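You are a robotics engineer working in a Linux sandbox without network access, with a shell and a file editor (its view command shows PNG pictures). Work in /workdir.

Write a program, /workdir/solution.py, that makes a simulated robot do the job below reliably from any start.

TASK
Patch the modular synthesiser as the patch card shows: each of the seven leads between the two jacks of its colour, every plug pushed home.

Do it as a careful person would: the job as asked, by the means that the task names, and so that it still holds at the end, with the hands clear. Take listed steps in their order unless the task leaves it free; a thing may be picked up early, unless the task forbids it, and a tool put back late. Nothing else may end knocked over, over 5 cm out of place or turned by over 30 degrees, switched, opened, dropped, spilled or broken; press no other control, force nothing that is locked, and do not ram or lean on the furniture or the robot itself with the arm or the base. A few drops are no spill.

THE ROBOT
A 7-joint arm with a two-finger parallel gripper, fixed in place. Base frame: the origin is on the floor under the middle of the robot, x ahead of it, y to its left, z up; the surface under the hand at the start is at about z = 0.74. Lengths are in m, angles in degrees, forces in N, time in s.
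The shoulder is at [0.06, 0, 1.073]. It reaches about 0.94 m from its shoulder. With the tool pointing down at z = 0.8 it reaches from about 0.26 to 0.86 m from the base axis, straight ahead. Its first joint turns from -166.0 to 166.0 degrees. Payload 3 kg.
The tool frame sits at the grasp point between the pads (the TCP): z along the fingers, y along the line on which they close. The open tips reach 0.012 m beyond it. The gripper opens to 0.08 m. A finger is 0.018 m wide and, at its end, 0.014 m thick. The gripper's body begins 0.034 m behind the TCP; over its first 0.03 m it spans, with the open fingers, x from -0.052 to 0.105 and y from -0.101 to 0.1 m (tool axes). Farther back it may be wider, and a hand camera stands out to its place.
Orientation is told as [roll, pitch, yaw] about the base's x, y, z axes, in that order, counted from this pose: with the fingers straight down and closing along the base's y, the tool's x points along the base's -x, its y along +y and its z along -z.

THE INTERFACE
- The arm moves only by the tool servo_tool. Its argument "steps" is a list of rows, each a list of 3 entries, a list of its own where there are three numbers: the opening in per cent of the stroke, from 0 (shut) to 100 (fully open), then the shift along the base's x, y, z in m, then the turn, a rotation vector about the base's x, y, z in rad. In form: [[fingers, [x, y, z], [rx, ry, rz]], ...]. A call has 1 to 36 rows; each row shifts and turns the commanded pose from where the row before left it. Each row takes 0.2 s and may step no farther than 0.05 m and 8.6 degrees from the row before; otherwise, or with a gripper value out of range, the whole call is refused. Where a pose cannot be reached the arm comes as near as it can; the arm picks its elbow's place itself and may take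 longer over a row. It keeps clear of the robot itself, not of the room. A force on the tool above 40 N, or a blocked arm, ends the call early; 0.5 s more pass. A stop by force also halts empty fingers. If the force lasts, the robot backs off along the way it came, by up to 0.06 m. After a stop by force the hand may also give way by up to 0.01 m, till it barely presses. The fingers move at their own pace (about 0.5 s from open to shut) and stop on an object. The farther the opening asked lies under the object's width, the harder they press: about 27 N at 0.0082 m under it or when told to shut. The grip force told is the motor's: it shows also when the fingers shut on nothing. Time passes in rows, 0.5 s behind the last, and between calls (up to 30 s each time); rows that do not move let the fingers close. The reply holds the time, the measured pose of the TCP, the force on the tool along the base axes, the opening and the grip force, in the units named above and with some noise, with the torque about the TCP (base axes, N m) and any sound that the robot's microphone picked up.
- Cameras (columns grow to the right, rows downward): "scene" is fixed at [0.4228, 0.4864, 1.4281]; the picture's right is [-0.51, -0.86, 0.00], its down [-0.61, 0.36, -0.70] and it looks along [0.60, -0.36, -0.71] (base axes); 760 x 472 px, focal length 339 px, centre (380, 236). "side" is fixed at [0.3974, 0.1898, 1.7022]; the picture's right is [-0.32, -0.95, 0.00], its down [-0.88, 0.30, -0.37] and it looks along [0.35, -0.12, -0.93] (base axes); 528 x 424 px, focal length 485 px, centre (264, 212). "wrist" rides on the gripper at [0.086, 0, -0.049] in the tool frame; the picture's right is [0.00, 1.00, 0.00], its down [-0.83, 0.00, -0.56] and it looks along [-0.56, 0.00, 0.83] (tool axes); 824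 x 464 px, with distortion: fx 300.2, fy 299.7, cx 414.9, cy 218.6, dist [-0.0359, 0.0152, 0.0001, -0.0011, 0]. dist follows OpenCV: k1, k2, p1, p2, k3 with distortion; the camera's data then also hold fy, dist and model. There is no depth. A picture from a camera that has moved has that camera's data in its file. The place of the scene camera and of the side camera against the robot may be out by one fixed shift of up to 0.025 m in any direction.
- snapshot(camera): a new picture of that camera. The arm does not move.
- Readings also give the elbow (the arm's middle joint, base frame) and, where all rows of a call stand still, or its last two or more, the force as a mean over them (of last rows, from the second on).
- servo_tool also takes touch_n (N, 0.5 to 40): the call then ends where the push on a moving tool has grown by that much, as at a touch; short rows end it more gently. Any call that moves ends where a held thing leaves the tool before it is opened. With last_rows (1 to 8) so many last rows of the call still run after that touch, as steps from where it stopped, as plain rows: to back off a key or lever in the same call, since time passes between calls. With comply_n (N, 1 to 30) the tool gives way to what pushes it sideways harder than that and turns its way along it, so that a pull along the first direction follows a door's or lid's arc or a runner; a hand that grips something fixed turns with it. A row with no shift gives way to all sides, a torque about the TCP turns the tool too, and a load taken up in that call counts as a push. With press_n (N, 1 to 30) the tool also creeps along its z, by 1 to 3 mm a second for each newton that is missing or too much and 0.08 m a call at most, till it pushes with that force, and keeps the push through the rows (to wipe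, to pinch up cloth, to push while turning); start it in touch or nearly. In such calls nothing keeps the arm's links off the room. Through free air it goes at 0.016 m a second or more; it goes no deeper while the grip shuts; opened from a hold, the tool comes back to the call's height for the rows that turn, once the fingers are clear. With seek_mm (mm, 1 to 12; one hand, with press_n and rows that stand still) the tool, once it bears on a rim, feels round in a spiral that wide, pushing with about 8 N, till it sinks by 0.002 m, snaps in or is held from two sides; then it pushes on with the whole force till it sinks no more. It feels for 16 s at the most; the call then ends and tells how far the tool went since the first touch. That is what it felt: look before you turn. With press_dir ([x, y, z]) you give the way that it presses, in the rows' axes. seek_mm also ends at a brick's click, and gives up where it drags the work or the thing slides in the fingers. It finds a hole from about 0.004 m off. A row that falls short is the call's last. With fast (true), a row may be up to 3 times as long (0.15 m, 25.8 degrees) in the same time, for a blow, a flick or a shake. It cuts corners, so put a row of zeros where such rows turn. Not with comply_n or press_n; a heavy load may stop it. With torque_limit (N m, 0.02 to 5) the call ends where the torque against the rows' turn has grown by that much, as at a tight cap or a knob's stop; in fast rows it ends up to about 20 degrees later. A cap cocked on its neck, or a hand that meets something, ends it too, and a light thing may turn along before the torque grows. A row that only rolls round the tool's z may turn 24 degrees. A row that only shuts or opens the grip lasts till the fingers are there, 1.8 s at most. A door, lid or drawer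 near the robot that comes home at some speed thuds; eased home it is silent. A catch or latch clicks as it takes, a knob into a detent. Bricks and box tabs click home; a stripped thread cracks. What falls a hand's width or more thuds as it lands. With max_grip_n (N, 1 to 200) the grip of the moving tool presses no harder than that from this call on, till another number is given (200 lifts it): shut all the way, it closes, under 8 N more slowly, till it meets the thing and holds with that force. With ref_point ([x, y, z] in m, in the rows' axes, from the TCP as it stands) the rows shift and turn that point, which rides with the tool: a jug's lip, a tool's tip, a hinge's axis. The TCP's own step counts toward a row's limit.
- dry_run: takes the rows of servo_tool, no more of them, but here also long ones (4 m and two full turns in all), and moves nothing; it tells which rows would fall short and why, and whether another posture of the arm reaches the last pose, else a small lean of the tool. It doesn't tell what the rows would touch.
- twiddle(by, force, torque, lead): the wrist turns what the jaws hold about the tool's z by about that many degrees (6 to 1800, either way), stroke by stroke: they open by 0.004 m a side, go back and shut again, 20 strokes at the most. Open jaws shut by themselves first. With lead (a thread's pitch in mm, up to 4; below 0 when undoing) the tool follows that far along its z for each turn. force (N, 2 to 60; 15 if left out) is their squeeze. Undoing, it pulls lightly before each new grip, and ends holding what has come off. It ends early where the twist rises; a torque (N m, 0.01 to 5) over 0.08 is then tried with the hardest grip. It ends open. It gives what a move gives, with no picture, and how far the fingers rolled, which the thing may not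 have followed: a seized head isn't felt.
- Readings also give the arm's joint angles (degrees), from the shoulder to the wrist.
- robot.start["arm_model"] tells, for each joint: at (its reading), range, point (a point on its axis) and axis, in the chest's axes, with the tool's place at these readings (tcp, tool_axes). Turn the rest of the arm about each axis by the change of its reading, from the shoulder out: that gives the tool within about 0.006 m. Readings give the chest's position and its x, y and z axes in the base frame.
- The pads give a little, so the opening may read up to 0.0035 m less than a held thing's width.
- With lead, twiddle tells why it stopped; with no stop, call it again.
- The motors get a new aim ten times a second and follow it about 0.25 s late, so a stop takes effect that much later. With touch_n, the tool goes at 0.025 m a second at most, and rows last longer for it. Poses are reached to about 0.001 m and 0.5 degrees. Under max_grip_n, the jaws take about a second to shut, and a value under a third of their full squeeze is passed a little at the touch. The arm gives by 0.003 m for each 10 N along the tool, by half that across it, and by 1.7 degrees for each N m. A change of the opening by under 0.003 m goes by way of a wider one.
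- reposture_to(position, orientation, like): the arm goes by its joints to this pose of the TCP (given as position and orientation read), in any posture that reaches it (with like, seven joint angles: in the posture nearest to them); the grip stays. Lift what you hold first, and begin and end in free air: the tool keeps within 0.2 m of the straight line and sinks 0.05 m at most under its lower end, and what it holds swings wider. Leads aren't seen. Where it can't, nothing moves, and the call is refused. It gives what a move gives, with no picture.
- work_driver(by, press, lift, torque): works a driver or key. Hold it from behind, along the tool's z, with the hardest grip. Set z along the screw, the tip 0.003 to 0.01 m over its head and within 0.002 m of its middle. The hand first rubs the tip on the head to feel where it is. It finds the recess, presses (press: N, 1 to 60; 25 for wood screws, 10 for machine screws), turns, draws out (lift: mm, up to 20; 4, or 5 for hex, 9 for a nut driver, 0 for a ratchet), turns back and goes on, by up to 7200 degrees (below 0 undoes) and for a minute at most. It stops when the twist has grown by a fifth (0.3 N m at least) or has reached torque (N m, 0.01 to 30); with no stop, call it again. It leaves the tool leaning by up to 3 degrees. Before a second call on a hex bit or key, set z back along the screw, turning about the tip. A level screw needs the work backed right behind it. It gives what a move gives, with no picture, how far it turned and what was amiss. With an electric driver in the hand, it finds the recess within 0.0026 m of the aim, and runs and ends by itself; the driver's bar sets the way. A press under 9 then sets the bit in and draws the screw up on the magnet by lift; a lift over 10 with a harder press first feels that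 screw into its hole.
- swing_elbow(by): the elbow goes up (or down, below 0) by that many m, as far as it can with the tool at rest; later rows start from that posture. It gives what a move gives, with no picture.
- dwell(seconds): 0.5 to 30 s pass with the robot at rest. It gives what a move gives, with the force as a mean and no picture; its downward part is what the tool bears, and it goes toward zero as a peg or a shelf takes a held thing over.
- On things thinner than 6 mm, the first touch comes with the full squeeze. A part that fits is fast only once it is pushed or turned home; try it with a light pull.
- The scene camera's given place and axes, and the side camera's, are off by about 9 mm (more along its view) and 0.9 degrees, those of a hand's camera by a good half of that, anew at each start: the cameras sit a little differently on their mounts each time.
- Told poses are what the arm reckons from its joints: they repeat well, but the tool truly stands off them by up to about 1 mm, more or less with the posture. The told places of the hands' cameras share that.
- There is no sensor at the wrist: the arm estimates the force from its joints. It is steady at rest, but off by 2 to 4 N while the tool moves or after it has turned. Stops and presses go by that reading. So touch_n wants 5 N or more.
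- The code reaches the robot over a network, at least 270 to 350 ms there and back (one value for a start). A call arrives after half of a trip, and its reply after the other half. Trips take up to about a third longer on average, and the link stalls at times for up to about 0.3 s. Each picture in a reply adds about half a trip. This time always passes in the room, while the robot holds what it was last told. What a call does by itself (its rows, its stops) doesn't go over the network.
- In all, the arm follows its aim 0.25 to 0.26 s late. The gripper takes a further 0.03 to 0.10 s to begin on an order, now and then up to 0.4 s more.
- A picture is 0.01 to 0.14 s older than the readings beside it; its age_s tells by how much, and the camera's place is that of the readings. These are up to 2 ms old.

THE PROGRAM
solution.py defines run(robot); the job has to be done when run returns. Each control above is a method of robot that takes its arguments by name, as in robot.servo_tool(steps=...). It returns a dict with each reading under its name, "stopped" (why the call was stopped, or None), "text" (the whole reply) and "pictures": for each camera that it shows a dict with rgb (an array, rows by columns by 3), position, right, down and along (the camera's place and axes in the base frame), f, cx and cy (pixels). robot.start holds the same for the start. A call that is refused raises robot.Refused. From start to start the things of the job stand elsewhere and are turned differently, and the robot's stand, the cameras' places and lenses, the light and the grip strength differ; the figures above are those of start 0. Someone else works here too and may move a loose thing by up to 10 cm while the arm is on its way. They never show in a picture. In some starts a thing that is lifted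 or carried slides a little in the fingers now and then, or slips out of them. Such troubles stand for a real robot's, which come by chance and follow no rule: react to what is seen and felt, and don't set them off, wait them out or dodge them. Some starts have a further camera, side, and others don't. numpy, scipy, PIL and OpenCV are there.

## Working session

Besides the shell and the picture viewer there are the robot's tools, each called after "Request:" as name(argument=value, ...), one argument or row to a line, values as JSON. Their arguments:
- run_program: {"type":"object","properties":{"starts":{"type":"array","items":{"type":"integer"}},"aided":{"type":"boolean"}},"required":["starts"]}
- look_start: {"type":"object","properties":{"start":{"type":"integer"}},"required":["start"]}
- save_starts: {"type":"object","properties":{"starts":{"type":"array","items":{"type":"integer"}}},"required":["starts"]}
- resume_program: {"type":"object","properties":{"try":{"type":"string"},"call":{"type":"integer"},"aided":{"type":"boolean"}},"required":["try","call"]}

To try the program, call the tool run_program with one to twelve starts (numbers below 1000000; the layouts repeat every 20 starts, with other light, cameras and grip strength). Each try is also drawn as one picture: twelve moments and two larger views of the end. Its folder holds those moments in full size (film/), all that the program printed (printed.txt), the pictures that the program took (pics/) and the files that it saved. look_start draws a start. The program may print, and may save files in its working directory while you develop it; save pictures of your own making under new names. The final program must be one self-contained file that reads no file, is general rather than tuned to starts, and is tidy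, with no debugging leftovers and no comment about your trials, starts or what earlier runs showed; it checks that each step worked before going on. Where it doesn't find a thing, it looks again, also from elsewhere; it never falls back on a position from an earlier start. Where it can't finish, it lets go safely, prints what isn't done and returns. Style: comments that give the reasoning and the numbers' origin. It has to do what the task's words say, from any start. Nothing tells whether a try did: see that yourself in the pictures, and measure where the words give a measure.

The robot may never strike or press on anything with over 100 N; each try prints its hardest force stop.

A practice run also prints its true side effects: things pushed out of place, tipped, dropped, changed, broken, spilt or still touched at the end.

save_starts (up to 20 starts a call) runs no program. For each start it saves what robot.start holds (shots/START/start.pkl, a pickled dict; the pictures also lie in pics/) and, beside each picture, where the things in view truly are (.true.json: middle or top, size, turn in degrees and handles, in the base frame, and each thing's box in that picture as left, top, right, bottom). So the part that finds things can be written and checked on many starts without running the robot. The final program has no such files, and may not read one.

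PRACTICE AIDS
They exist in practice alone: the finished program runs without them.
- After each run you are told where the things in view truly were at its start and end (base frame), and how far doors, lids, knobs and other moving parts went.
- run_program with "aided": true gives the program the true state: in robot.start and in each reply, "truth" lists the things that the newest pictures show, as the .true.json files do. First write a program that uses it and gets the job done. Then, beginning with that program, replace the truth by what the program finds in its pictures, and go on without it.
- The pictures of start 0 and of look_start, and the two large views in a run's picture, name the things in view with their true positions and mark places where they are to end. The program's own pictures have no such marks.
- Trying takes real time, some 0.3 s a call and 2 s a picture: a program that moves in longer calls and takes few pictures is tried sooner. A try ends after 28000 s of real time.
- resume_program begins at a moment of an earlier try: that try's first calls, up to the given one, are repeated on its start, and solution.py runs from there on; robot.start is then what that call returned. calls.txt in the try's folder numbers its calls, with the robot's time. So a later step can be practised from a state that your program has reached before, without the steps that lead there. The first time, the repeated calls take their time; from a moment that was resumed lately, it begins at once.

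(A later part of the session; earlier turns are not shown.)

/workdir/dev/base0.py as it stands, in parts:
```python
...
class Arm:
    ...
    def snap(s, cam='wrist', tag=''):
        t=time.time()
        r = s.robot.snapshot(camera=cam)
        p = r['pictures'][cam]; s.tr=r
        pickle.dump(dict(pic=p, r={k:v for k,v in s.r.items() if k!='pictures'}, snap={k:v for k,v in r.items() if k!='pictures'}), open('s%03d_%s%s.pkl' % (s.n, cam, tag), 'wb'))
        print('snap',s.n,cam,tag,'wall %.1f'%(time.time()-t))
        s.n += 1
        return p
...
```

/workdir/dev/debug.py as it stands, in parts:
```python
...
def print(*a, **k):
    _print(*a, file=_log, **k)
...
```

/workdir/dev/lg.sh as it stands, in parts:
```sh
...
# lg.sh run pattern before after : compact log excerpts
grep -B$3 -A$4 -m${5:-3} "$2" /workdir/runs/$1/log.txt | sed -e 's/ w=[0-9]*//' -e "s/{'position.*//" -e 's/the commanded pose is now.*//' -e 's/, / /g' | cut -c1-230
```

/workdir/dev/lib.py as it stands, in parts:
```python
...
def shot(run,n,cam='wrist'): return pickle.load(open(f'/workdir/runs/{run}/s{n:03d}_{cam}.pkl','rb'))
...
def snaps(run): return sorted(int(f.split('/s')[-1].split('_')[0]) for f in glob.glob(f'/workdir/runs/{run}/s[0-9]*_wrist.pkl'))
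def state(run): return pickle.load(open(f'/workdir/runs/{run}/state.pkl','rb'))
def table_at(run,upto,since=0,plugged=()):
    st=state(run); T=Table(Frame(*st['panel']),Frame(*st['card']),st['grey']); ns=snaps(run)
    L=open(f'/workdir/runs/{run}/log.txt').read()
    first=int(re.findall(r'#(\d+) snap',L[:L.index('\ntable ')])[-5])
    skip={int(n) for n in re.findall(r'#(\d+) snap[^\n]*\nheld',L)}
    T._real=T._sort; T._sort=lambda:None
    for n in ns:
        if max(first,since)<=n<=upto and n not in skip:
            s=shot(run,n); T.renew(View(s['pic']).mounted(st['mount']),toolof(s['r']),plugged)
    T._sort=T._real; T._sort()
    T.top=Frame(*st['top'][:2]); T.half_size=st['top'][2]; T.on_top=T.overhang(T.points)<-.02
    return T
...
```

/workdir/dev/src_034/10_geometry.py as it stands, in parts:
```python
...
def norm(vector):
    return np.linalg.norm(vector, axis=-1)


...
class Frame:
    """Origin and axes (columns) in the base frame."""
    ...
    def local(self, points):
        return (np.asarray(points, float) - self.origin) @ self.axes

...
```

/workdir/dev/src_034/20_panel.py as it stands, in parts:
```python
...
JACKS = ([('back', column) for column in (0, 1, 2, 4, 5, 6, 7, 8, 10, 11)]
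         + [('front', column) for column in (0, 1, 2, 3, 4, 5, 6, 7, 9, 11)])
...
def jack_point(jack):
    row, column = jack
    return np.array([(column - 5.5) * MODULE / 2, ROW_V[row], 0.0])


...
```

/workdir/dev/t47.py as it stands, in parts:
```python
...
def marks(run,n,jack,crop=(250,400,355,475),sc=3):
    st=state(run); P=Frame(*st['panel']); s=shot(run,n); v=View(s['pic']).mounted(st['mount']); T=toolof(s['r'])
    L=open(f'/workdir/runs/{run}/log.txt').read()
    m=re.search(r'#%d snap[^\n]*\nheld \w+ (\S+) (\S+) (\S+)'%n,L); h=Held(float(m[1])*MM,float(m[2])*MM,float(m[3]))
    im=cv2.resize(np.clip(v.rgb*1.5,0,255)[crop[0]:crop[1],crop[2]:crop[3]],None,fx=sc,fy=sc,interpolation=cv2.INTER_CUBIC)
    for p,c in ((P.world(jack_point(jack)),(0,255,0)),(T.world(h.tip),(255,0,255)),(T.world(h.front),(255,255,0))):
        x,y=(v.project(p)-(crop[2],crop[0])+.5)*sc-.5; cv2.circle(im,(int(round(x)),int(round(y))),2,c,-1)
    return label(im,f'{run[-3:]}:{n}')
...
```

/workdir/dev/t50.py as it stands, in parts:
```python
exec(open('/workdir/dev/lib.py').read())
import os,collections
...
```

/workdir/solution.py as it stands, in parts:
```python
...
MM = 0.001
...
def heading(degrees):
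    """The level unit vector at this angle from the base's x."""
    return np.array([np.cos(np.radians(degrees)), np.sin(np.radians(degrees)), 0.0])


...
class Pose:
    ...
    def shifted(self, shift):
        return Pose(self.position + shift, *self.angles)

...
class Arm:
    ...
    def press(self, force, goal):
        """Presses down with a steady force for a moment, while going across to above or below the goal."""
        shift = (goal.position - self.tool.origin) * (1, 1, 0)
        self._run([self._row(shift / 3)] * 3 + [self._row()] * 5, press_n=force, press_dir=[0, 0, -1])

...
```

```bash
cd /workdir; cat > dev/t51.py <<'E'
exec(open('/workdir/dev/lib.py').read())
import os,collections
first=collections.Counter(); trans=collections.Counter()
for d in sorted(glob.glob('/workdir/runs/02[0-8]*_start*')):
    run=os.path.basename(d); ns=snaps(run)
    if len(ns)<20 or not shot(run,ns[-1]).get('truth'): continue
    L=open(d+'/log.txt').read(); P=Frame(*state(run)['panel'])
    heldsn={int(n) for n in re.findall(r'#(\d+) snap[^\n]*\nheld',L)}
    hist=collections.defaultdict(list)
    for n in ns:
        for t in shot(run,n).get('truth') or []:
            if 'plug' in t['name'] and 0.799<t['centre'][2]<0.8055 and t['tilt']<6:
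                l=P.local(t['centre']); j=min(JACKS,key=lambda j:norm(jack_point(j)[:2]-l[:2]))
                z=round((t['centre'][2]-0.8)*1000); key=(t['name'].split()[0],j)
                if not hist[key] or hist[key][-1][1]!=z: hist[key].append((n,z))
    for k,h in hist.items():
        # the last snap before the first sighting
        before=L[:L.index('#%d snap'%h[0][0])]
        m=list(re.finditer(r'f=\[[^\]]*, (\S+)\][^\n]*\npush (\S+) snap ([^\n]*)\n(?:[^\n]*servo\[1\][^\n]*f=\[[^\]]*, (\S+)\])?',before))
        first[k[1][0],h[0][1]]+=1
        for a,b in zip(h,h[1:]): trans[k[1][0],a[1],b[1]]+=1
        if max(z for _,z in h)>=3 : print(run,k,h,m[-1].groups() if m else None)
print(sorted(first.items())); print(sorted(trans.items()))
print([t for t in shot('026_start38',snaps('026_start38')[-1])['truth'] if 'plug' in t['name']][0])
E
python3 dev/t51.py; grep -h -A3 '^push 0 snap' runs/032_start133/log.txt | sed 's/ w=[0-9]*//; s/ q=\[[^]]*\] e=\[[^]]*\]//' | cut -c1-140 | head -30; grep -h -B1 '^push 0 snap' runs/032_start133/log.txt | sed 's/ w=[0-9]*//; s/ q=\[[^]]*\] e=\[[^]]*\]//' | cut -c1-140 | head -18
```

```text
020_start19 ('red', ('front', 0)) [(135, 3)] ('8.65', '0', '2.0 8 0.6', '-2.3')
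020_start19 ('orange', ('front', 1)) [(557, 3), (600, 2)] ('9.71', '0', '2.5 10 0.2', '-2.0')
020_start4 ('yellow', ('back', 5)) [(284, 5), (295, 1)] ('12.77', '2', '0.1 10 0.9', '1.4')
020_start4 ('pink', ('front', 9)) [(692, 2), (710, 3)] ('8.58', '0', '2.3 13 -0.1', '-4.7')
022_start2 ('blue', ('back', 6)) [(278, 3), (289, 1)] ('8.71', '0', '-0.5 0 -1.3', None)
026_start23 ('green', ('front', 3)) [(409, 3)] ('12.29', '4', '0.4 12 1.2', '3.7')
026_start27 ('pink', ('front', 9)) [(617, 5), (627, 1)] ('8.32', '0', '0.6 9 0.7', '3.3')
026_start32 ('pink', ('back', 11)) [(551, 5), (564, 2)] ('8.24', '0', '0.8 9 -0.3', '3.0')
028_start54 ('green', ('front', 3)) [(186, 5), (196, 1)] ('11.92', 'regrip', '5.6', '-2.5')
[(('back', 1), 97), (('back', 2), 22), (('back', 3), 1), (('back', 5), 2), (('front', 1), 100), (('front', 2), 27), (('front', 3), 3), (('front', 5), 2)]
[(('back', 3, 1), 1), (('back', 5, 1), 1), (('back', 5, 2), 1), (('front', 1, 2), 7), (('front', 2, 1), 6), (('front', 2, 3), 1), (('front', 3, 2), 1), (('front', 5, 1), 2)]
{'name': 'red patch plug', 'centre': [0.613, 0.065, 0.801], 'size': [0.01, 0.01, 0.05], 'yaw': 155.0, 'tilt': 0, 'foot_top_z': [0.776, 0.826]}
push 0 snap 1.2 7 -0.7
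   #49 servo[1] t=88.2 p=[0.6361, 0.1681, 0.8146] o=[-0.1, -46.3, 14.2] f=[1.5, -1.8, 1.0] g=0.0086  
   #50 servo[3] t=89.9 p=[0.6359, 0.1688, 0.8146] o=[-0.1, -46.2, 14.3] f=[0.27, 0.03, 0.08] g=0.0134  
   #51 servo[6] t=92.0 p=[0.6007, 0.1604, 0.8889] o=[-0.1, -45.8, 14.4] f=[0.0, 0.6, -0.2] g=0.0134  
--
push 0 snap -0.1 5 -0.2
   #91 servo[1] t=165.6 p=[0.6581, 0.0533, 0.812] o=[0.0, -46.5, 14.6] f=[3.6, 1.3, 2.2] g=0.0090  
   #92 servo[3] t=167.8 p=[0.6581, 0.0532, 0.812] o=[0.1, -46.5, 14.6] f=[-1.11, 0.09, -0.68] g=0.0138  
   #93 servo[6] t=169.8 p=[0.62, 0.0435, 0.8842] o=[0.1, -46.0, 14.6] f=[-1.5, -0.3, -2.0] g=0.0138  
--
push 0 snap 1.2 10 1.0
   #118 servo[1] t=216.0 p=[0.6307, 0.1131, 0.8107] o=[0.0, -46.6, 14.6] f=[4.7, 1.5, -0.5] g=0.0090  
   #119 servo[3] t=218.1 p=[0.6307, 0.1131, 0.8107] o=[0.0, -46.6, 14.6] f=[-0.21, 0.16, 0.05] g=0.0138  
   #120 servo[6] t=220.2 p=[0.5928, 0.1036, 0.8844] o=[0.0, -46.1, 14.7] f=[0.3, 0.1, -0.4] g=0.0138  
--
push 0 snap 0.9 9 -0.5
   #143 servo[1] t=258.9 p=[0.6517, 0.025, 0.8122] o=[-0.1, -46.1, 14.3] f=[3.2, 0.8, 2.3] g=0.0090  
   #144 servo[3] t=260.6 p=[0.6503, 0.0247, 0.8114] o=[-0.1, -46.1, 14.3] f=[1.15, 0.41, -1.09] g=0.0138  
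   #145 servo[6] t=262.7 p=[0.6149, 0.016, 0.8858] o=[-0.1, -46.1, 14.3] f=[-1.0, -0.1, -2.8] g=0.0138  
--
push 0 snap 0.5 9 -0.1
   #171 servo[1] t=311.7 p=[0.6221, 0.0576, 0.8143] o=[0.3, -46.7, 13.7] f=[2.9, 0.0, 2.2] g=0.0086  
   #172 servo[3] t=313.8 p=[0.6221, 0.0576, 0.8143] o=[0.3, -46.7, 13.7] f=[-0.85, -0.7, 0.3] g=0.0134  
   #173 servo[7] t=316.1 p=[0.5849, 0.0486, 0.8874] o=[0.3, -45.8, 13.8] f=[-0.8, -0.7, -1.6] g=0.0134  
--
push 0 snap 0.9 11 0.5
   #197 servo[1] t=356.2 p=[0.6528, -0.0012, 0.8111] o=[-0.6, -46.2, 14.3] f=[4.1, -0.9, -0.4] g=0.0086  
   #198 servo[3] t=357.9 p=[0.6518, -0.002, 0.8116] o=[-0.6, -46.2, 14.3] f=[1.36, -0.97, 1.04] g=0.0134  
   #199 servo[7] t=360.1 p=[0.6163, -0.0104, 0.886] o=[-0.6, -46.1, 14.3] f=[0.6, -1.5, -1.6] g=0.0134  
--
   #48 servo[8] t=87.1 p=[0.6361, 0.168, 0.8147] o=[0.1, -46.3, 14.2] f=[0.41, -1.22, 8.9] g=0.0086 {'press_n': 13, 'press_dir': [0, 0, -1]}
push 0 snap 1.2 7 -0.7
--
   #90 servo[8] t=164.5 p=[0.6582, 0.0533, 0.812] o=[0.0, -46.9, 14.6] f=[2.61, 1.34, 8.5] g=0.0090 {'press_n': 13, 'press_dir': [0, 0, -1]}
push 0 snap -0.1 5 -0.2
--
   #117 servo[8] t=214.9 p=[0.6306, 0.1131, 0.8106] o=[0.0, -46.8, 14.6] f=[3.82, 0.78, 8.69] g=0.0090 {'press_n': 13, 'press_dir': [0, 0, -
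push 0 snap 1.2 10 1.0
--
   #142 servo[8] t=257.8 p=[0.6517, 0.025, 0.8122] o=[-0.1, -46.3, 14.3] f=[2.93, -0.43, 8.25] g=0.0090 {'press_n': 13, 'press_dir': [0, 0, 
push 0 snap 0.9 9 -0.5
--
   #170 servo[8] t=310.6 p=[0.6224, 0.0577, 0.8143] o=[0.3, -46.7, 13.7] f=[2.23, -0.91, 8.0] g=0.0086 {'press_n': 13, 'press_dir': [0, 0, -
push 0 snap 0.5 9 -0.1
--
   #196 servo[8] t=355.1 p=[0.6527, -0.0013, 0.811] o=[-0.5, -46.5, 14.6] f=[1.44, -1.02, 9.59] g=0.0086 {'press_n': 13, 'press_dir': [0, 0,
push 0 snap 0.9 11 0.5
--
```

```bash
cd /workdir; cat > dev/t52.py <<'E'
exec(open('/workdir/dev/lib.py').read())
import os,collections
rows=[]
pat=r'p=\[\S+ \S+ (\S+)\][^\n]*f=\[[^\]]*, (\S+)\][^\n]*\n'
for d in sorted(glob.glob('/workdir/runs/02[0-9]*_start*')+glob.glob('/workdir/runs/032*')):
    run=os.path.basename(d)
    if not os.path.exists(d+'/state.pkl'): continue
    L=open(d+'/log.txt').read(); P=Frame(*state(run)['panel']); ns=snaps(run)
    for m in re.finditer(r'#(\d+) servo\[8\][^\n]*p=\[(\S+), (\S+), (\S+)\][^\n]*f=\[[^\]]*, (\S+)\][^\n]*\npush (\S+) snap (\S+) (\S+) [^\n]*\n[^\n]*servo\[1\][^\n]*'+pat+r'[^\n]*servo\[3\][^\n]*'+pat,L):
        n=int(m[1]); p=np.array([m[2],m[3],m[4]],float); f0=float(m[5]); rel=float(m[8]); z1,f1,z2,f2=map(float,m.groups()[8:])
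        z=np.nan
        nx=[k for k in ns if k>n][:1]
        for k in nx:
            c=[t for t in shot(run,k).get('truth') or [] if 'plug' in t['name'] and 0.799<t['centre'][2]<0.806 and norm(np.array(t['centre'][:2])-p[:2])<0.017]
            if c: z=(c[0]['centre'][2]-0.8)*1000
        rows.append((f0,rel,(z1-p[2])*1000,f1,(z2-z1)*1000,f2,z,float(m[7])))
R=np.array(rows); print(len(R))
print('cols: load, load-unloaded, dz ease, load after, dz open, load open, truth z, gap')
print('pct',np.nanpercentile(R,[2,10,50,90,98],axis=0).round(1))
for z in (1,2,3):
    S=R[np.abs(R[:,6]-z)<.3]; print(z,len(S),S.mean(0).round(1),S.std(0).round(1))
for lo,hi in ((0,7),(7,9),(9,11),(11,13),(13,20)):
    S=R[(R[:,1]>=lo)&(R[:,1]<hi)]; print('rel',lo,hi,len(S),np.nanmean(S,0).round(2))
print(R[R[:,2]>0.8].round(1))
E
python3 dev/t52.py
```

```text
695
cols: load, load-unloaded, dz ease, load after, dz open, load open, truth z, gap
pct [[ 7.7  5.  -0.1 -4.6 -1.3 -1.9  1.  -0.4]
 [ 8.3  6.4  0.  -1.9 -0.8 -1.1  1.   0. ]
 [ 9.4 10.   0.   1.2  0.   0.1  1.   0.7]
 [12.5 14.   0.1  4.1  0.7  1.2  2.   1.6]
 [13.  16.1  0.2  5.7  1.2  1.9  2.   2.3]]
1 198 [10.  10.4  0.   1.3 -0.  -0.   1.   0.4] [1.7 2.9 0.1 2.3 0.5 0.9 0.  1.6]
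2 50 [9.4 8.6 0.  1.  0.  0.1 2.  1.3] [1.  2.9 0.1 2.8 0.6 0.7 0.  0.9]
3 3 [10.2 10.   0.1 -0.2  0.2 -0.   3.   1.6] [1.5 1.6 0.  2.8 0.2 0.5 0.  0.9]
rel 0 7 70 [ 8.85  5.51 -0.02  3.34 -0.3  -0.01  1.47  0.86]
rel 7 9 163 [ 8.97  7.6   0.    2.19 -0.16 -0.    1.29  0.76]
rel 9 11 175 [ 9.4   9.52  0.03  1.34 -0.01  0.06  1.22  0.75]
rel 11 13 147 [10.49 11.56  0.05  0.74  0.08  0.06  1.13  0.58]
rel 13 20 139 [11.36 14.36  0.09 -1.17  0.25  0.14  1.1   0.61]
[]
```

```bash
cd /workdir; md5sum solution.py; cp solution.py dev/final_035.py; sed -i 's/rows.append((f0,rel,(z1-p\[2\])\*1000,f1,(z2-z1)\*1000,f2,z,float(m\[7\])))/rows.append((f0,rel,(p[2]-P.origin[2])*1000,f1,(z2-z1)*1000,f2,z,float(m[7])))/' dev/t52.py; sed -i '$d' dev/t52.py; cat >> dev/t52.py <<'E'
for lo,hi in ((10,17),(17,19),(19,21),(21,23),(23,35)):
    S=R[(R[:,2]>=lo)&(R[:,2]<hi)]; print('tcp height',lo,hi,len(S),np.nanmean(S,0).round(2))
for lo,hi in ((0,8.5),(8.5,9.5),(9.5,11),(11,20)):
    S=R[(R[:,0]>=lo)&(R[:,0]<hi)]; print('load',lo,hi,len(S),np.nanmean(S,0).round(2))
E
python3 dev/t52.py | tail -9; grep -n 'press(' dev/src/*.py
```

```text
678bfeb17433ec1bc8702337e662097d  solution.py
tcp height 10 17 3 [11.4  13.   16.44 -0.2   0.1   0.83   nan  0.63]
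tcp height 17 19 114 [ 9.87 10.34 18.36  1.16 -0.06 -0.05  1.1   0.39]
tcp height 19 21 276 [ 9.82 10.16 19.93  0.97  0.02  0.1   1.2   0.75]
tcp height 21 23 147 [ 9.88  9.83 21.91  1.23 -0.01  0.03  1.21  0.77]
tcp height 23 35 155 [ 9.91  9.92 24.65  1.19 -0.01  0.06  1.37  0.77]
load 0 8.5 117 [ 8.11  8.34 21.05  0.73 -0.03 -0.44  1.16  0.64]
load 8.5 9.5 268 [ 8.99  9.11 21.1   1.42 -0.11 -0.05  1.24  0.74]
load 9.5 11 133 [ 9.97  9.96 21.25  1.51 -0.01  0.28  1.41  0.97]
load 11 20 177 [12.28 12.79 21.14  0.56  0.18  0.37  1.08  0.48]
dev/src/50_arm.py:124:    def press(self, force, goal):
dev/src/50_arm.py:147:        with contextlib.suppress(self.robot.Refused):
dev/src/70_job.py:548:            arm.press(13, upright.shifted(sway * MM * heading(entered.yaw)))
dev/src/70_job.py:561:                arm.press(13, arm.pose)
dev/src/70_job.py:597:        self.arm.press(13, self.arm.pose)/workdir/dev/t52.py:25: RuntimeWarning: Mean of empty slice
  S=R[(R[:,2]>=lo)&(R[:,2]<hi)]; print('tcp height',lo,hi,len(S),np.nanmean(S,0).round(2))
```

```bash
cd /workdir && md5sum solution.py dev/final_035.py && wc -l solution.py && ls dev/src && sed -n 470,640p dev/src/70_job.py
```

```text
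678bfeb17433ec1bc8702337e662097d  solution.py
678bfeb17433ec1bc8702337e662097d  dev/final_035.py
1844 solution.py
10_geometry.py
20_panel.py
25_colour.py
30_card.py
40_table.py
50_arm.py
60_grips.py
65_held.py
67_seated.py
70_job.py
        if joints[4] < 60 or abs(joints[2]) > 70:
            if not arm.reposture(arm.pose, [bearing(arm.pose.position - SHOULDER), 5, 0, 148, 85, 25, -120]):
                arm.raise_elbow()
            print('fold', np.round(joints), np.round(arm.reading['joint angles']))  #D
        arm.move(*way, step=0.03)
        if not arm.reaches(self.over(jack_point(jack), -20 * MM, self.plug_yaw(jack))):
            raise Mishap('the hand cannot lean far enough over the jack')

    def insert(self, colour, jack):
        """Feels for the jack with the pin, and pushes the plug home."""
        arm, pokes, strokes = self.arm, list(POKES), list(STROKES)
        self.measure_held(colour, 3)
        arm.snapped = False
        while pokes:
            if not self.held.stands_out:
                raise Mishap('the plug has slid between the pads')
            offset = Frame.facing((0, 0, 0), self.plug_yaw(jack)).world(np.append(pokes[0], 0) * MM)
            entered, unloaded = self.poke(jack, offset)
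            if entered and self.push_home(colour, jack, offset / 2, unloaded):
                self.seated[jack] = colour
                self.leave_plug()
                return
            if entered and not strokes:
                break
            if not entered:
                del pokes[0]
            if strokes and (entered or len(pokes) == len(POKES) // 2):
                self.brush(jack, strokes.pop(0))
            else:
                arm.move(self.over(jack_point(jack), 12 * MM, self.plug_yaw(jack)).shifted(offset), step=0.005)
            self.measure_held(colour, 4)
        raise Mishap('the plug did not go into its jack')

    def poke(self, jack, offset):
        """Lowers the pin along its own axis.  Returns whether it entered, and the load on the tool before."""
        arm, mouth = self.arm, self.over(jack_point(jack), 0.0, self.plug_yaw(jack)).shifted(offset)
        axis = mouth.frame.axes @ self.held.axis
        if arm.tool.origin[2] > mouth.position[2] + 7 * MM:
            arm.move(mouth.shifted(-10 * MM * axis), step=0.015)
        arm.move(mouth.shifted(-3 * MM * axis), step=0.003)
        unloaded = arm.load
        arm.feel(11, mouth.shifted(7.5 * MM * axis[2] ** 4 * axis))      # a slanting pin wedges sooner
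        depth = mouth.position[2] - arm.tool.origin[2]
        print('poke', *(offset[:2] / MM).round(1), round(depth / MM, 1), round(arm.load - unloaded), round(np.degrees(np.arccos(min(1, -axis[2])))))  #D
        return depth > 2.5 * MM, unloaded

    def brush(self, jack, stroke):
        """Strokes across a jack with the pin: a cable that lies there would be caught under the barrel."""
        arm, yaw = self.arm, self.plug_yaw(jack)
        begin, end = (self.over(jack_point(jack), 2.5 * MM, yaw).shifted(ahead * MM * heading(yaw)) for ahead in stroke)
        print('brush', stroke)  #D
        arm.move(arm.pose.at_height(begin.position[2] + 10 * MM), step=0.005)
        arm.move(arm.pose.shifted(0.02 * UP), begin.shifted(0.03 * UP), step=0.015)
        arm.feel(8, begin, step=4 * MM)
        arm.feel(8, end, step=4 * MM)

    def leave_plug(self):
        """Opens the fingers just enough to pass between the neighbours, and backs out."""
        arm = self.arm
        arm.fingers(14 * MM)
        self.carried = None
        arm.move(arm.pose.backed(0.03), arm.pose.backed(0.05).shifted(0.04 * UP), step=0.015)
        arm.opening = APPROACH_OPENING

    def push_home(self, colour, jack, offset, unloaded):
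        """Pushes a plug whose pin has entered the jack, and tells whether it snapped in.

        That takes 9 N, but it jams when 4 degrees askew.  With its pin in the jack it pivots easily
        between the pads, so it stands upright when they are straight above the jack.
        """
        arm, mouth = self.arm, self.panel.world(jack_point(jack))
        entered = arm.pose
        upright = Pose.placing(self.held.pivot, mouth + offset, *entered.angles).at_height(entered.position[2])
        if norm(upright.position - entered.position) > 2.5 * MM:
            arm.ease(unloaded + 3)
            arm.feel(15, upright)
        self.held = self.held.straightened(entered.lean + PLUG_LEAN)
        for sway in (0, 2, -2, 4, -4):
            arm.press(13, upright.shifted(sway * MM * heading(entered.yaw)))
            gap = arm.tool.world(self.held.front)[2] - PANEL_Z
            print('push', sway, 'snap' * arm.snapped or '-', round(gap / MM, 1), round(arm.load - unloaded), round((arm.tool.origin - upright.position) @ heading(entered.yaw) / MM, 1))  #D
            if arm.snapped or gap < -3 * MM or arm.tool.origin[2] < PANEL_Z + 15.5 * MM:    # fingertips on the panel
                break
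        arm.ease(unloaded)
        if not arm.snapped and gap < -3 * MM:
            raise Mishap('the plug has given way between the pads')
        if (not arm.snapped or abs(sway) > 2) and self.measure_held(colour, 3):     # it jams, or did till the last
            gap = arm.tool.world(self.held.front)[2] - PANEL_Z
            if gap < 6 * MM:                    # it is so far in that it stands by itself, and upright
                arm.fingers(14 * MM)
                self.grip_standing(jack, gap)
                arm.press(13, arm.pose)
                print('push', 'regrip', 'snap' * arm.snapped or '-', round(gap / MM, 1))  #D
                arm.ease(unloaded)
        return arm.snapped

    def grip_standing(self, jack, gap):
        """Shuts the fingers on a plug that stands in a jack, this far short of home."""
        self.held = Held(GRIP_BEHIND_FRONT, 8 * MM, 0.0)
        if self.arm.feel(15, self.over(jack_point(jack), gap - PIN_LENGTH, self.arm.pose.yaw), step=4 * MM):
            raise Mishap('something keeps the fingers from a standing plug')
        self.arm.fingers(0.0)
        if not self.arm.holds_barrel:
            raise Mishap('the fingers did not get the standing plug')

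    def approach_standing(self, jack):
        """Brings the open fingers to just before a plug that stands in a jack."""
        self.go_home()
        self.held = Held(GRIP_BEHIND_FRONT, 8 * MM, 0.0)
        point, yaw = jack_point(jack), self.plug_yaw(jack)
        self.arm.move(self.over(point - (0, 0.06, 0), 0.13, self.panel.yaw + 55))
        self.come_down(jack, self.over(point, 0.02, yaw + 15).backed(0.07), self.over(point, -5 * MM, yaw).backed(0.03))

    def unplug(self, colour, jack):
        self.approach_standing(jack)
        self.grip_standing(jack, 0.0)
        self.arm.move(self.arm.pose.shifted(0.03 * UP), step=0.003)
        self.arm.popped = False
        self.measure_held(colour, 5)
        del self.seated[jack]
        self.carried = colour, Grip.on_plug(self.panel)
        self.table.forget(colour)

    def push_standing(self, jack, gap):
        self.approach_standing(jack)
        self.grip_standing(jack, gap)
        unloaded = self.arm.load
        self.arm.press(13, self.arm.pose)
        self.arm.ease(unloaded)
        self.leave_plug()

    def inspect(self):
        """Looks at every jack of the patch, notes what is in it, and pushes home what stands proud."""
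        self.arm.popped = self.disturbed = False
        for pushes_left in (2, 1, 0):
            views = self.look_over_panel()
            gaps = {(jack, colour): standing_gap(views, self.panel.world(jack_point(jack)), colour, self.grey)
                    for colour, jacks in self.patch.items() for jack in jacks}
            print('check', *['-' if gap is None else round(gap / MM, 1) for gap in gaps.values()])  #D
            # Seated plugs read up to 1.5 mm.  One that wasn't heard to snap in gets a push all the same.
            loose = {jack: gap for (jack, _), gap in gaps.items()
                     if gap is not None and (gap > 2.5 * MM or jack not in self.seated)}
            self.seated = {jack: colour for (jack, colour), gap in gaps.items() if gap is not None}
            self.proud = set(loose)
            if not (loose and pushes_left):
                return
            for jack, gap in loose.items():
                self.push_standing(jack, max(gap, 0.0))

    # ------------------------------------------------------------ the whole

    def plugged(self, colour):
        """The jack of a half-patched lead, or None."""
        return next((jack for jack in self.patch[colour] if jack in self.seated), None)

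    def missing(self):
        """The leads that are not yet in both their jacks, in the order of their back jacks from the left."""
        colours = [colour for colour, jacks in self.patch.items() if not all(jack in self.seated for jack in jacks)]
        return sorted(colours, key=lambda colour: self.patch[colour][0][1])

    def find_grip(self, colour):
        """Looks at the lead afresh, and all over the table if no grip shows there."""
        seen = self.table.points[self.table.cover(colour) > 0.5]
        if len(seen) and not self.plugged(colour):
            middle = np.median(seen, axis=0)
            if norm(self.panel.local(middle)[:2] - (0, -0.22)) > 0.16:
                self.tour_table([min(TABLE_STATIONS, key=lambda at: norm((self.station(*at).position - middle)[:2]))])
        grip = self.close_in(colour)
        if grip is None:
            print('look', colour)  #D
            self.tour_table(TABLE_STATIONS)
```

```bash
cd /workdir && cat dev/src/50_arm.py && cat dev/final.sh && sed -n 640,760p dev/src/70_job.py
```

```text
# ---------------------------------------------------------------- the arm

SHOULDER = np.array([0.06, 0.0, 1.073])
WRIST_CAMERA = np.array([0.086, 0.0, -0.049])   # in the tool frame
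STROKE = 80 * MM


class Pose:
    """A place of the TCP with the tool's yaw, lean and roll (see attitude)."""

    def __init__(self, position, yaw, lean, roll=0.0):
        self.position, self.lean = np.array(position, float), lean
        # The last joint lets the tool turn from -119 to 209 degrees off the arm's own
        # direction.  Counting the yaw within that span makes every turn go the open way round.
        middle = bearing(self.position - SHOULDER) + 45.0
        self.yaw = middle + wrap(yaw - middle)
        self.angles = np.array([self.yaw, lean, roll])
        self.frame = Frame(self.position, attitude(*self.angles))

    @classmethod
    def placing(cls, tool_point, target, *angles):
        """The pose that brings a point of the tool frame to the target."""
        return cls(target - attitude(*angles) @ tool_point, *angles)

    def shifted(self, shift):
        return Pose(self.position + shift, *self.angles)

    def at_height(self, z):
        return Pose(raised(self.position, z), *self.angles)

    def backed(self, distance):
        return self.shifted(-distance * self.frame.axes[:, 2])

    def towards(self, goal, step, swing):
        """Evenly spaced poses up to and including the goal."""
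        shift, turned = goal.position - self.position, goal.angles - self.angles
        count = int(max(norm(shift) / step, norm(turned) / swing)) + 1
        return [Pose(self.position + share * shift, *(self.angles + share * turned))
                for share in np.arange(1, count + 1) / count]


class Mishap(Exception):
    """A step did not work; the job can go on from a fresh look."""


class Arm:
    """Moves in absolute poses, always reckoned from the last reading, so that errors don't add up."""

    def __init__(self, robot):
        self.robot = robot
        self.reading = robot.start
        self.opening = min(robot.start['width'], STROKE)
        self.mount = np.zeros(6)
        self.snapped = self.popped = False      # a plug was heard to go home, or to come out

    @property
    def tool(self):
        turned = Rotation.from_euler('xyz', self.reading['orientation'], degrees=True).as_matrix()
        return Frame(self.reading['position'], turned @ FINGERS_DOWN)

    @property
    def pose(self):
        yaw, roll, lean = Rotation.from_matrix(self.tool.axes @ FINGERS_DOWN).as_euler('ZXY', degrees=True)
        return Pose(self.tool.origin, yaw, lean, roll)

    @property
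    def width(self):
        return self.reading['width']

    @property
    def holds_barrel(self):
        """The pads give, so a 10 mm barrel reads about 9 mm; sleeve and cable read under 7."""
        return 7.5 * MM < self.width < 10.5 * MM

    @property
    def load(self):
        """The upward force on the tool; its zero drifts as the arm turns, so only changes count."""
        return self.reading['contact_force'][2]

    def _row(self, shift=(0, 0, 0), rotation=(0, 0, 0)):
        return [100 * self.opening / STROKE, [float(x) for x in shift], [float(x) for x in rotation]]

    def _rows(self, goals, step, swing):
        rows, pose, frame = [], self.pose, self.tool
        for goal in goals:
            for pose in pose.towards(goal, step, swing):
                rotation = Rotation.from_matrix(pose.frame.axes @ frame.axes.T).as_rotvec()
                rows.append(self._row(pose.position - frame.origin, rotation))
                frame = pose.frame
        return rows

    def _note(self, reading):
        self.reading = reading
        for line in reading['text'].splitlines():
            if line.startswith('heard'):
                self.snapped |= 'snap' in line
                self.popped |= 'pop' in line

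    def _run(self, rows, **options):
        """Runs the rows and tells why they stopped early, if they did."""
        for first in range(0, len(rows), 36):
            try:
                self._note(self.robot.servo_tool(steps=rows[first:first + 36], **options))
            except self.robot.Refused as refusal:
                return f'the move was refused ({refusal})'
            if self.reading['stopped']:
                return self.reading['stopped']
        return None

    def move(self, *goals, step=0.045):
        """Through free air: any stop, or ending away from the last goal, is a mishap."""
        stop = self._run(self._rows(goals, step, 7.5))
        if stop:
            raise Mishap(stop)
        if norm(self.tool.origin - goals[-1].position) > 15 * MM:
            raise Mishap('the arm fell short')

    def feel(self, force, *goals, step=2 * MM):
        """Slowly through the goals; tells whether the push grew by the force before the end."""
        return bool(self._run(self._rows(goals, step, 4.0), touch_n=force))

    def press(self, force, goal):
        """Presses down with a steady force for a moment, while going across to above or below the goal."""
        shift = (goal.position - self.tool.origin) * (1, 1, 0)
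        self._run([self._row(shift / 3)] * 3 + [self._row()] * 5, press_n=force, press_dir=[0, 0, -1])

    def ease(self, unloaded):
        """Takes the push off: under load the arm's aim lies deeper than the tool, by 0.4 mm a newton."""
        if self.load > unloaded + 4:
            self._run([self._row((self.load - unloaded) * 0.4 * MM * UP)])

    def reaches(self, *goals):
        return 'fall short' not in self.robot.dry_run(steps=self._rows(goals, 0.1, 25.0)[:36])['text']

    def reposture(self, pose, joints):
        angles = Rotation.from_matrix(pose.frame.axes @ FINGERS_DOWN).as_euler('xyz', degrees=True)
        try:
            self._note(self.robot.reposture_to(position=pose.position.tolist(), orientation=angles.tolist(),
                                               like=[float(angle) for angle in joints]))
        except self.robot.Refused:
            return False
        return True

    def raise_elbow(self):
        with contextlib.suppress(self.robot.Refused):
            self._note(self.robot.swing_elbow(by=0.3))

    def unfold(self, pose):
        """Goes to a pose by the joints, ending with the elbow up and the wrist straight; tells whether it could."""
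        azimuth = bearing(pose.position - SHOULDER)
        return self.reposture(pose, [azimuth, -10, 0, 135, 0, 70, azimuth - pose.yaw])

    def settle(self, pose):
        """Goes to a pose in free air, and leaves a twisted posture on the way if it can."""
        for _ in range(2):                      # the way by the joints may be open only from the pose itself
            joints = self.reading['joint angles']
            if abs(joints[2]) > 30 or abs(joints[4]) > 60:
                if self.unfold(pose):
                    return
                self.raise_elbow()
            if norm(self.tool.origin - pose.position) > 5 * MM:
                self.move(pose)

    def unwind(self, height):
        """Frees an arm that has come to its joints' limits: up as well as it can, and then by the joints."""
        height = max(height, self.tool.origin[2])
        self._run(self._rows([self.pose.at_height(height)], 0.03, 7.5))
        position = raised(self.tool.origin, height)
        if not self.unfold(within_reach(Pose(position, bearing(position - SHOULDER), 0))):
            self.raise_elbow()

    def fingers(self, opening):
        self.opening = opening
        self._run([self._row()] * 3)

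    def look(self):
        return View(self.robot.snapshot(camera='wrist')['pictures']['wrist']).mounted(self.mount)
#!/bin/bash
# final.sh: the sources without the debug lines and without the wrapper
cd /workdir; cat dev/src/*.py | grep -v '#D$' > solution.py; python3 -m py_compile solution.py && rm -rf __pycache__; grep -n 'print(' solution.py; wc solution.py
            self.tour_table(TABLE_STATIONS)
            grip = self.close_in(colour)
        return grip

    def start_lead(self, colour, first):
        grip = self.find_grip(colour)
        if grip is None:
            self.searches[colour] += 1
            raise Mishap(f'the {colour} lead is not in sight, or not within reach')
        self.take(colour, grip)
        if not grip.ready:
            self.lay_out(colour, grip)
        else:
            self.carry_first(first)
            self.insert(colour, first)

    def finish_lead(self, colour, first, second):
        self.fetches[colour] += 1
        rider = self.rider(first)
        if rider:
            print('rider', rider)  #D
            self.pull_off(rider, first)
            return
        grip = self.find_grip(colour)
        if grip is None:
            self.fetches[colour] = FETCHES
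            return
        self.take(colour, grip)
        if not grip.ready:
            self.draw_out(colour, grip, first)
        else:
            self.carry_second(first, second)
            self.insert(colour, second)

    def advance(self, colour):
        """Does the next thing that the lead needs."""
        first, second = sorted(self.patch[colour], key=lambda jack: ROW_V[jack[0]])
        self.look_from_home()
        if not self.plugged(colour):
            self.fetches[colour] = 0
            self.start_lead(colour, first)
        elif first in self.seated and self.fetches[colour] < FETCHES:
            self.finish_lead(colour, first, second)
        else:                                   # the free end is out of the hand's reach: begin again
            self.unplug(colour, self.plugged(colour))
            self.fetches[colour] = 0
            self.carry_first(first)
            self.insert(colour, first)

    def recover(self):
        """After a mishap: lays down whatever is in the fingers, and frees the arm."""
        arm = self.arm
        for _ in range(3):
            try:
                if self.carried and arm.width > 1 * MM and arm.pose.position[2] > TABLE_Z + 0.045:
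                    self.set_down()
                elif self.over_panel():
                    self.leave_plug()
                else:
                    arm.fingers(APPROACH_OPENING)
                self.carried = None
                self.go_home()
                return
            except Mishap as mishap:
                print('MISHAP in recover', mishap)  #D
                self.trouble = str(mishap)
                arm.unwind(TRAVEL_Z)
        arm.fingers(APPROACH_OPENING)
        self.carried = None

    def attempt(self, step, *arguments):
        """Runs a step and tells whether it went as planned."""
        try:
            step(*arguments)
            return True
        except Mishap as mishap:
            print('MISHAP', *arguments, mishap)  #D
            self.trouble = str(mishap)
            self.disturbed |= self.over_panel()
            self.recover()
            return False

    def patch_leads(self):
        """Works through the missing leads, each till it is in or has had its share of steps."""
        steps_left = dict.fromkeys(self.patch, STEPS)
        while any(steps_left[colour] for colour in self.missing()):
            colour = next(colour for colour in self.missing() if steps_left[colour])
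            print('=====', colour, len(self.seated))  #D
            self.attempt(self.advance, colour)
            # A lead that shows no grip may be under others, and will be free when those are in.
            steps_left[colour] = max(0, steps_left[colour] - 1) if self.searches[colour] < 2 else 0
            if self.arm.popped or self.disturbed:
                print('MISHAP pop' * self.arm.popped)  #D
                self.attempt(self.inspect)
        self.searches = dict.fromkeys(COLOURS, 0)

    def run(self):
        for _ in range(2):
            try:
                self.survey()
                break
            except Mishap as mishap:
                print('MISHAP survey', mishap)  #D
                self.trouble = str(mishap)
                self.arm.unwind(TRAVEL_Z)
        else:
            print(f'Not done: no lead is patched, because {self.trouble}.')
            return
        for _ in range(ROUNDS):
            self.patch_leads()
            checked = self.attempt(self.inspect)
            if checked and not self.missing():
                break
        self.attempt(self.go_home)
        self.report(checked)

    def report(self, checked):
        faults = [f'the {colour} lead is not in both its jacks' for colour in self.missing()]
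        faults += [f'a {self.seated[jack]} plug is not fully home' for jack in self.proud if jack in self.seated]
        faults += ['the last look at the plugs failed'] * (not checked)
        print('seated', len(self.seated), self.proud)  #D
```

```bash
cd /workdir && python3 - <<'EOF'
p='dev/src/70_job.py'
s=open(p).read()
s=s.replace("""            arm.press(13, upright.shifted(sway * MM * heading(entered.yaw)))
""","""            self.press_in(upright.shifted(sway * MM * heading(entered.yaw)))
""")
s=s.replace("""                arm.press(13, arm.pose)
                print('push', 'regrip'""","""                self.press_in(arm.pose)
                print('push', 'regrip'""")
s=s.replace("""        unloaded = self.arm.load
        self.arm.press(13, self.arm.pose)
""","""        unloaded, self.arm.snapped = self.arm.load, False
        self.press_in(self.arm.pose)
""")
s=s.replace("""    def grip_standing(self, jack, gap):
""","""    def press_in(self, goal):
        \"\"\"Presses on the plug, and again if it snaps: that comes 2 mm short of the bottom and takes the push off.\"\"\"
        self.arm.press(13, goal)
        if self.arm.snapped:
            self.arm.press(13, self.arm.pose)

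    def grip_standing(self, jack, gap):
""")
open(p,'w').write(s)
EOF
diff -r dev/src dev/src_034; dev/final.sh; awk 'length>120' solution.py | wc -l; cat dev/t48.py
```

```text
diff -r dev/src/70_job.py dev/src_034/70_job.py
548c548
<             self.press_in(upright.shifted(sway * MM * heading(entered.yaw)))
---
>             arm.press(13, upright.shifted(sway * MM * heading(entered.yaw)))
561c561
<                 self.press_in(arm.pose)
---
>                 arm.press(13, arm.pose)
566,571d565
<     def press_in(self, goal):
<         """Presses on the plug, and again if it snaps: that comes 2 mm short of the bottom and takes the push off."""
<         self.arm.press(13, goal)
<         if self.arm.snapped:
<             self.arm.press(13, self.arm.pose)
< 
602,603c596,597
<         unloaded, self.arm.snapped = self.arm.load, False
<         self.press_in(self.arm.pose)
---
>         unloaded = self.arm.load
>         self.arm.press(13, self.arm.pose)
1829:            print(f'Not done: no lead is patched, because {self.trouble}.')
1844:            print(f"Not done: {'; '.join(faults)}. The last trouble: {self.trouble}.")
1846:            print('All seven leads are patched as the card shows, and every plug is home.')
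 1850 11424 92282 solution.py
0
exec(open('/workdir/dev/lib.py').read())
import os
def pics(d):
    fs=sorted(glob.glob(d+'/pics/*_wrist.png'),key=lambda f:int(os.path.basename(f).split('_')[0]))
    return fs
def load(f):
    j=json.load(open(f[:-4]+'.json')); j['rgb']=cv2.imread(f)[...,::-1]; return j
runs=sorted(glob.glob('/workdir/runs/034_*')+glob.glob('/workdir/runs/035_*'))
print(json.load(open(pics(runs[0])[-1][:-4]+'.json')))
ims=[]
for d in runs:
    im=load(pics(d)[-2])['rgb'][::-1,::-1]
    ims.append(label(cv2.resize(im[40:300,172:652],None,fx=1.35,fy=1.35,interpolation=cv2.INTER_CUBIC),d[-3:]))
save('a',tile(ims,3))
```

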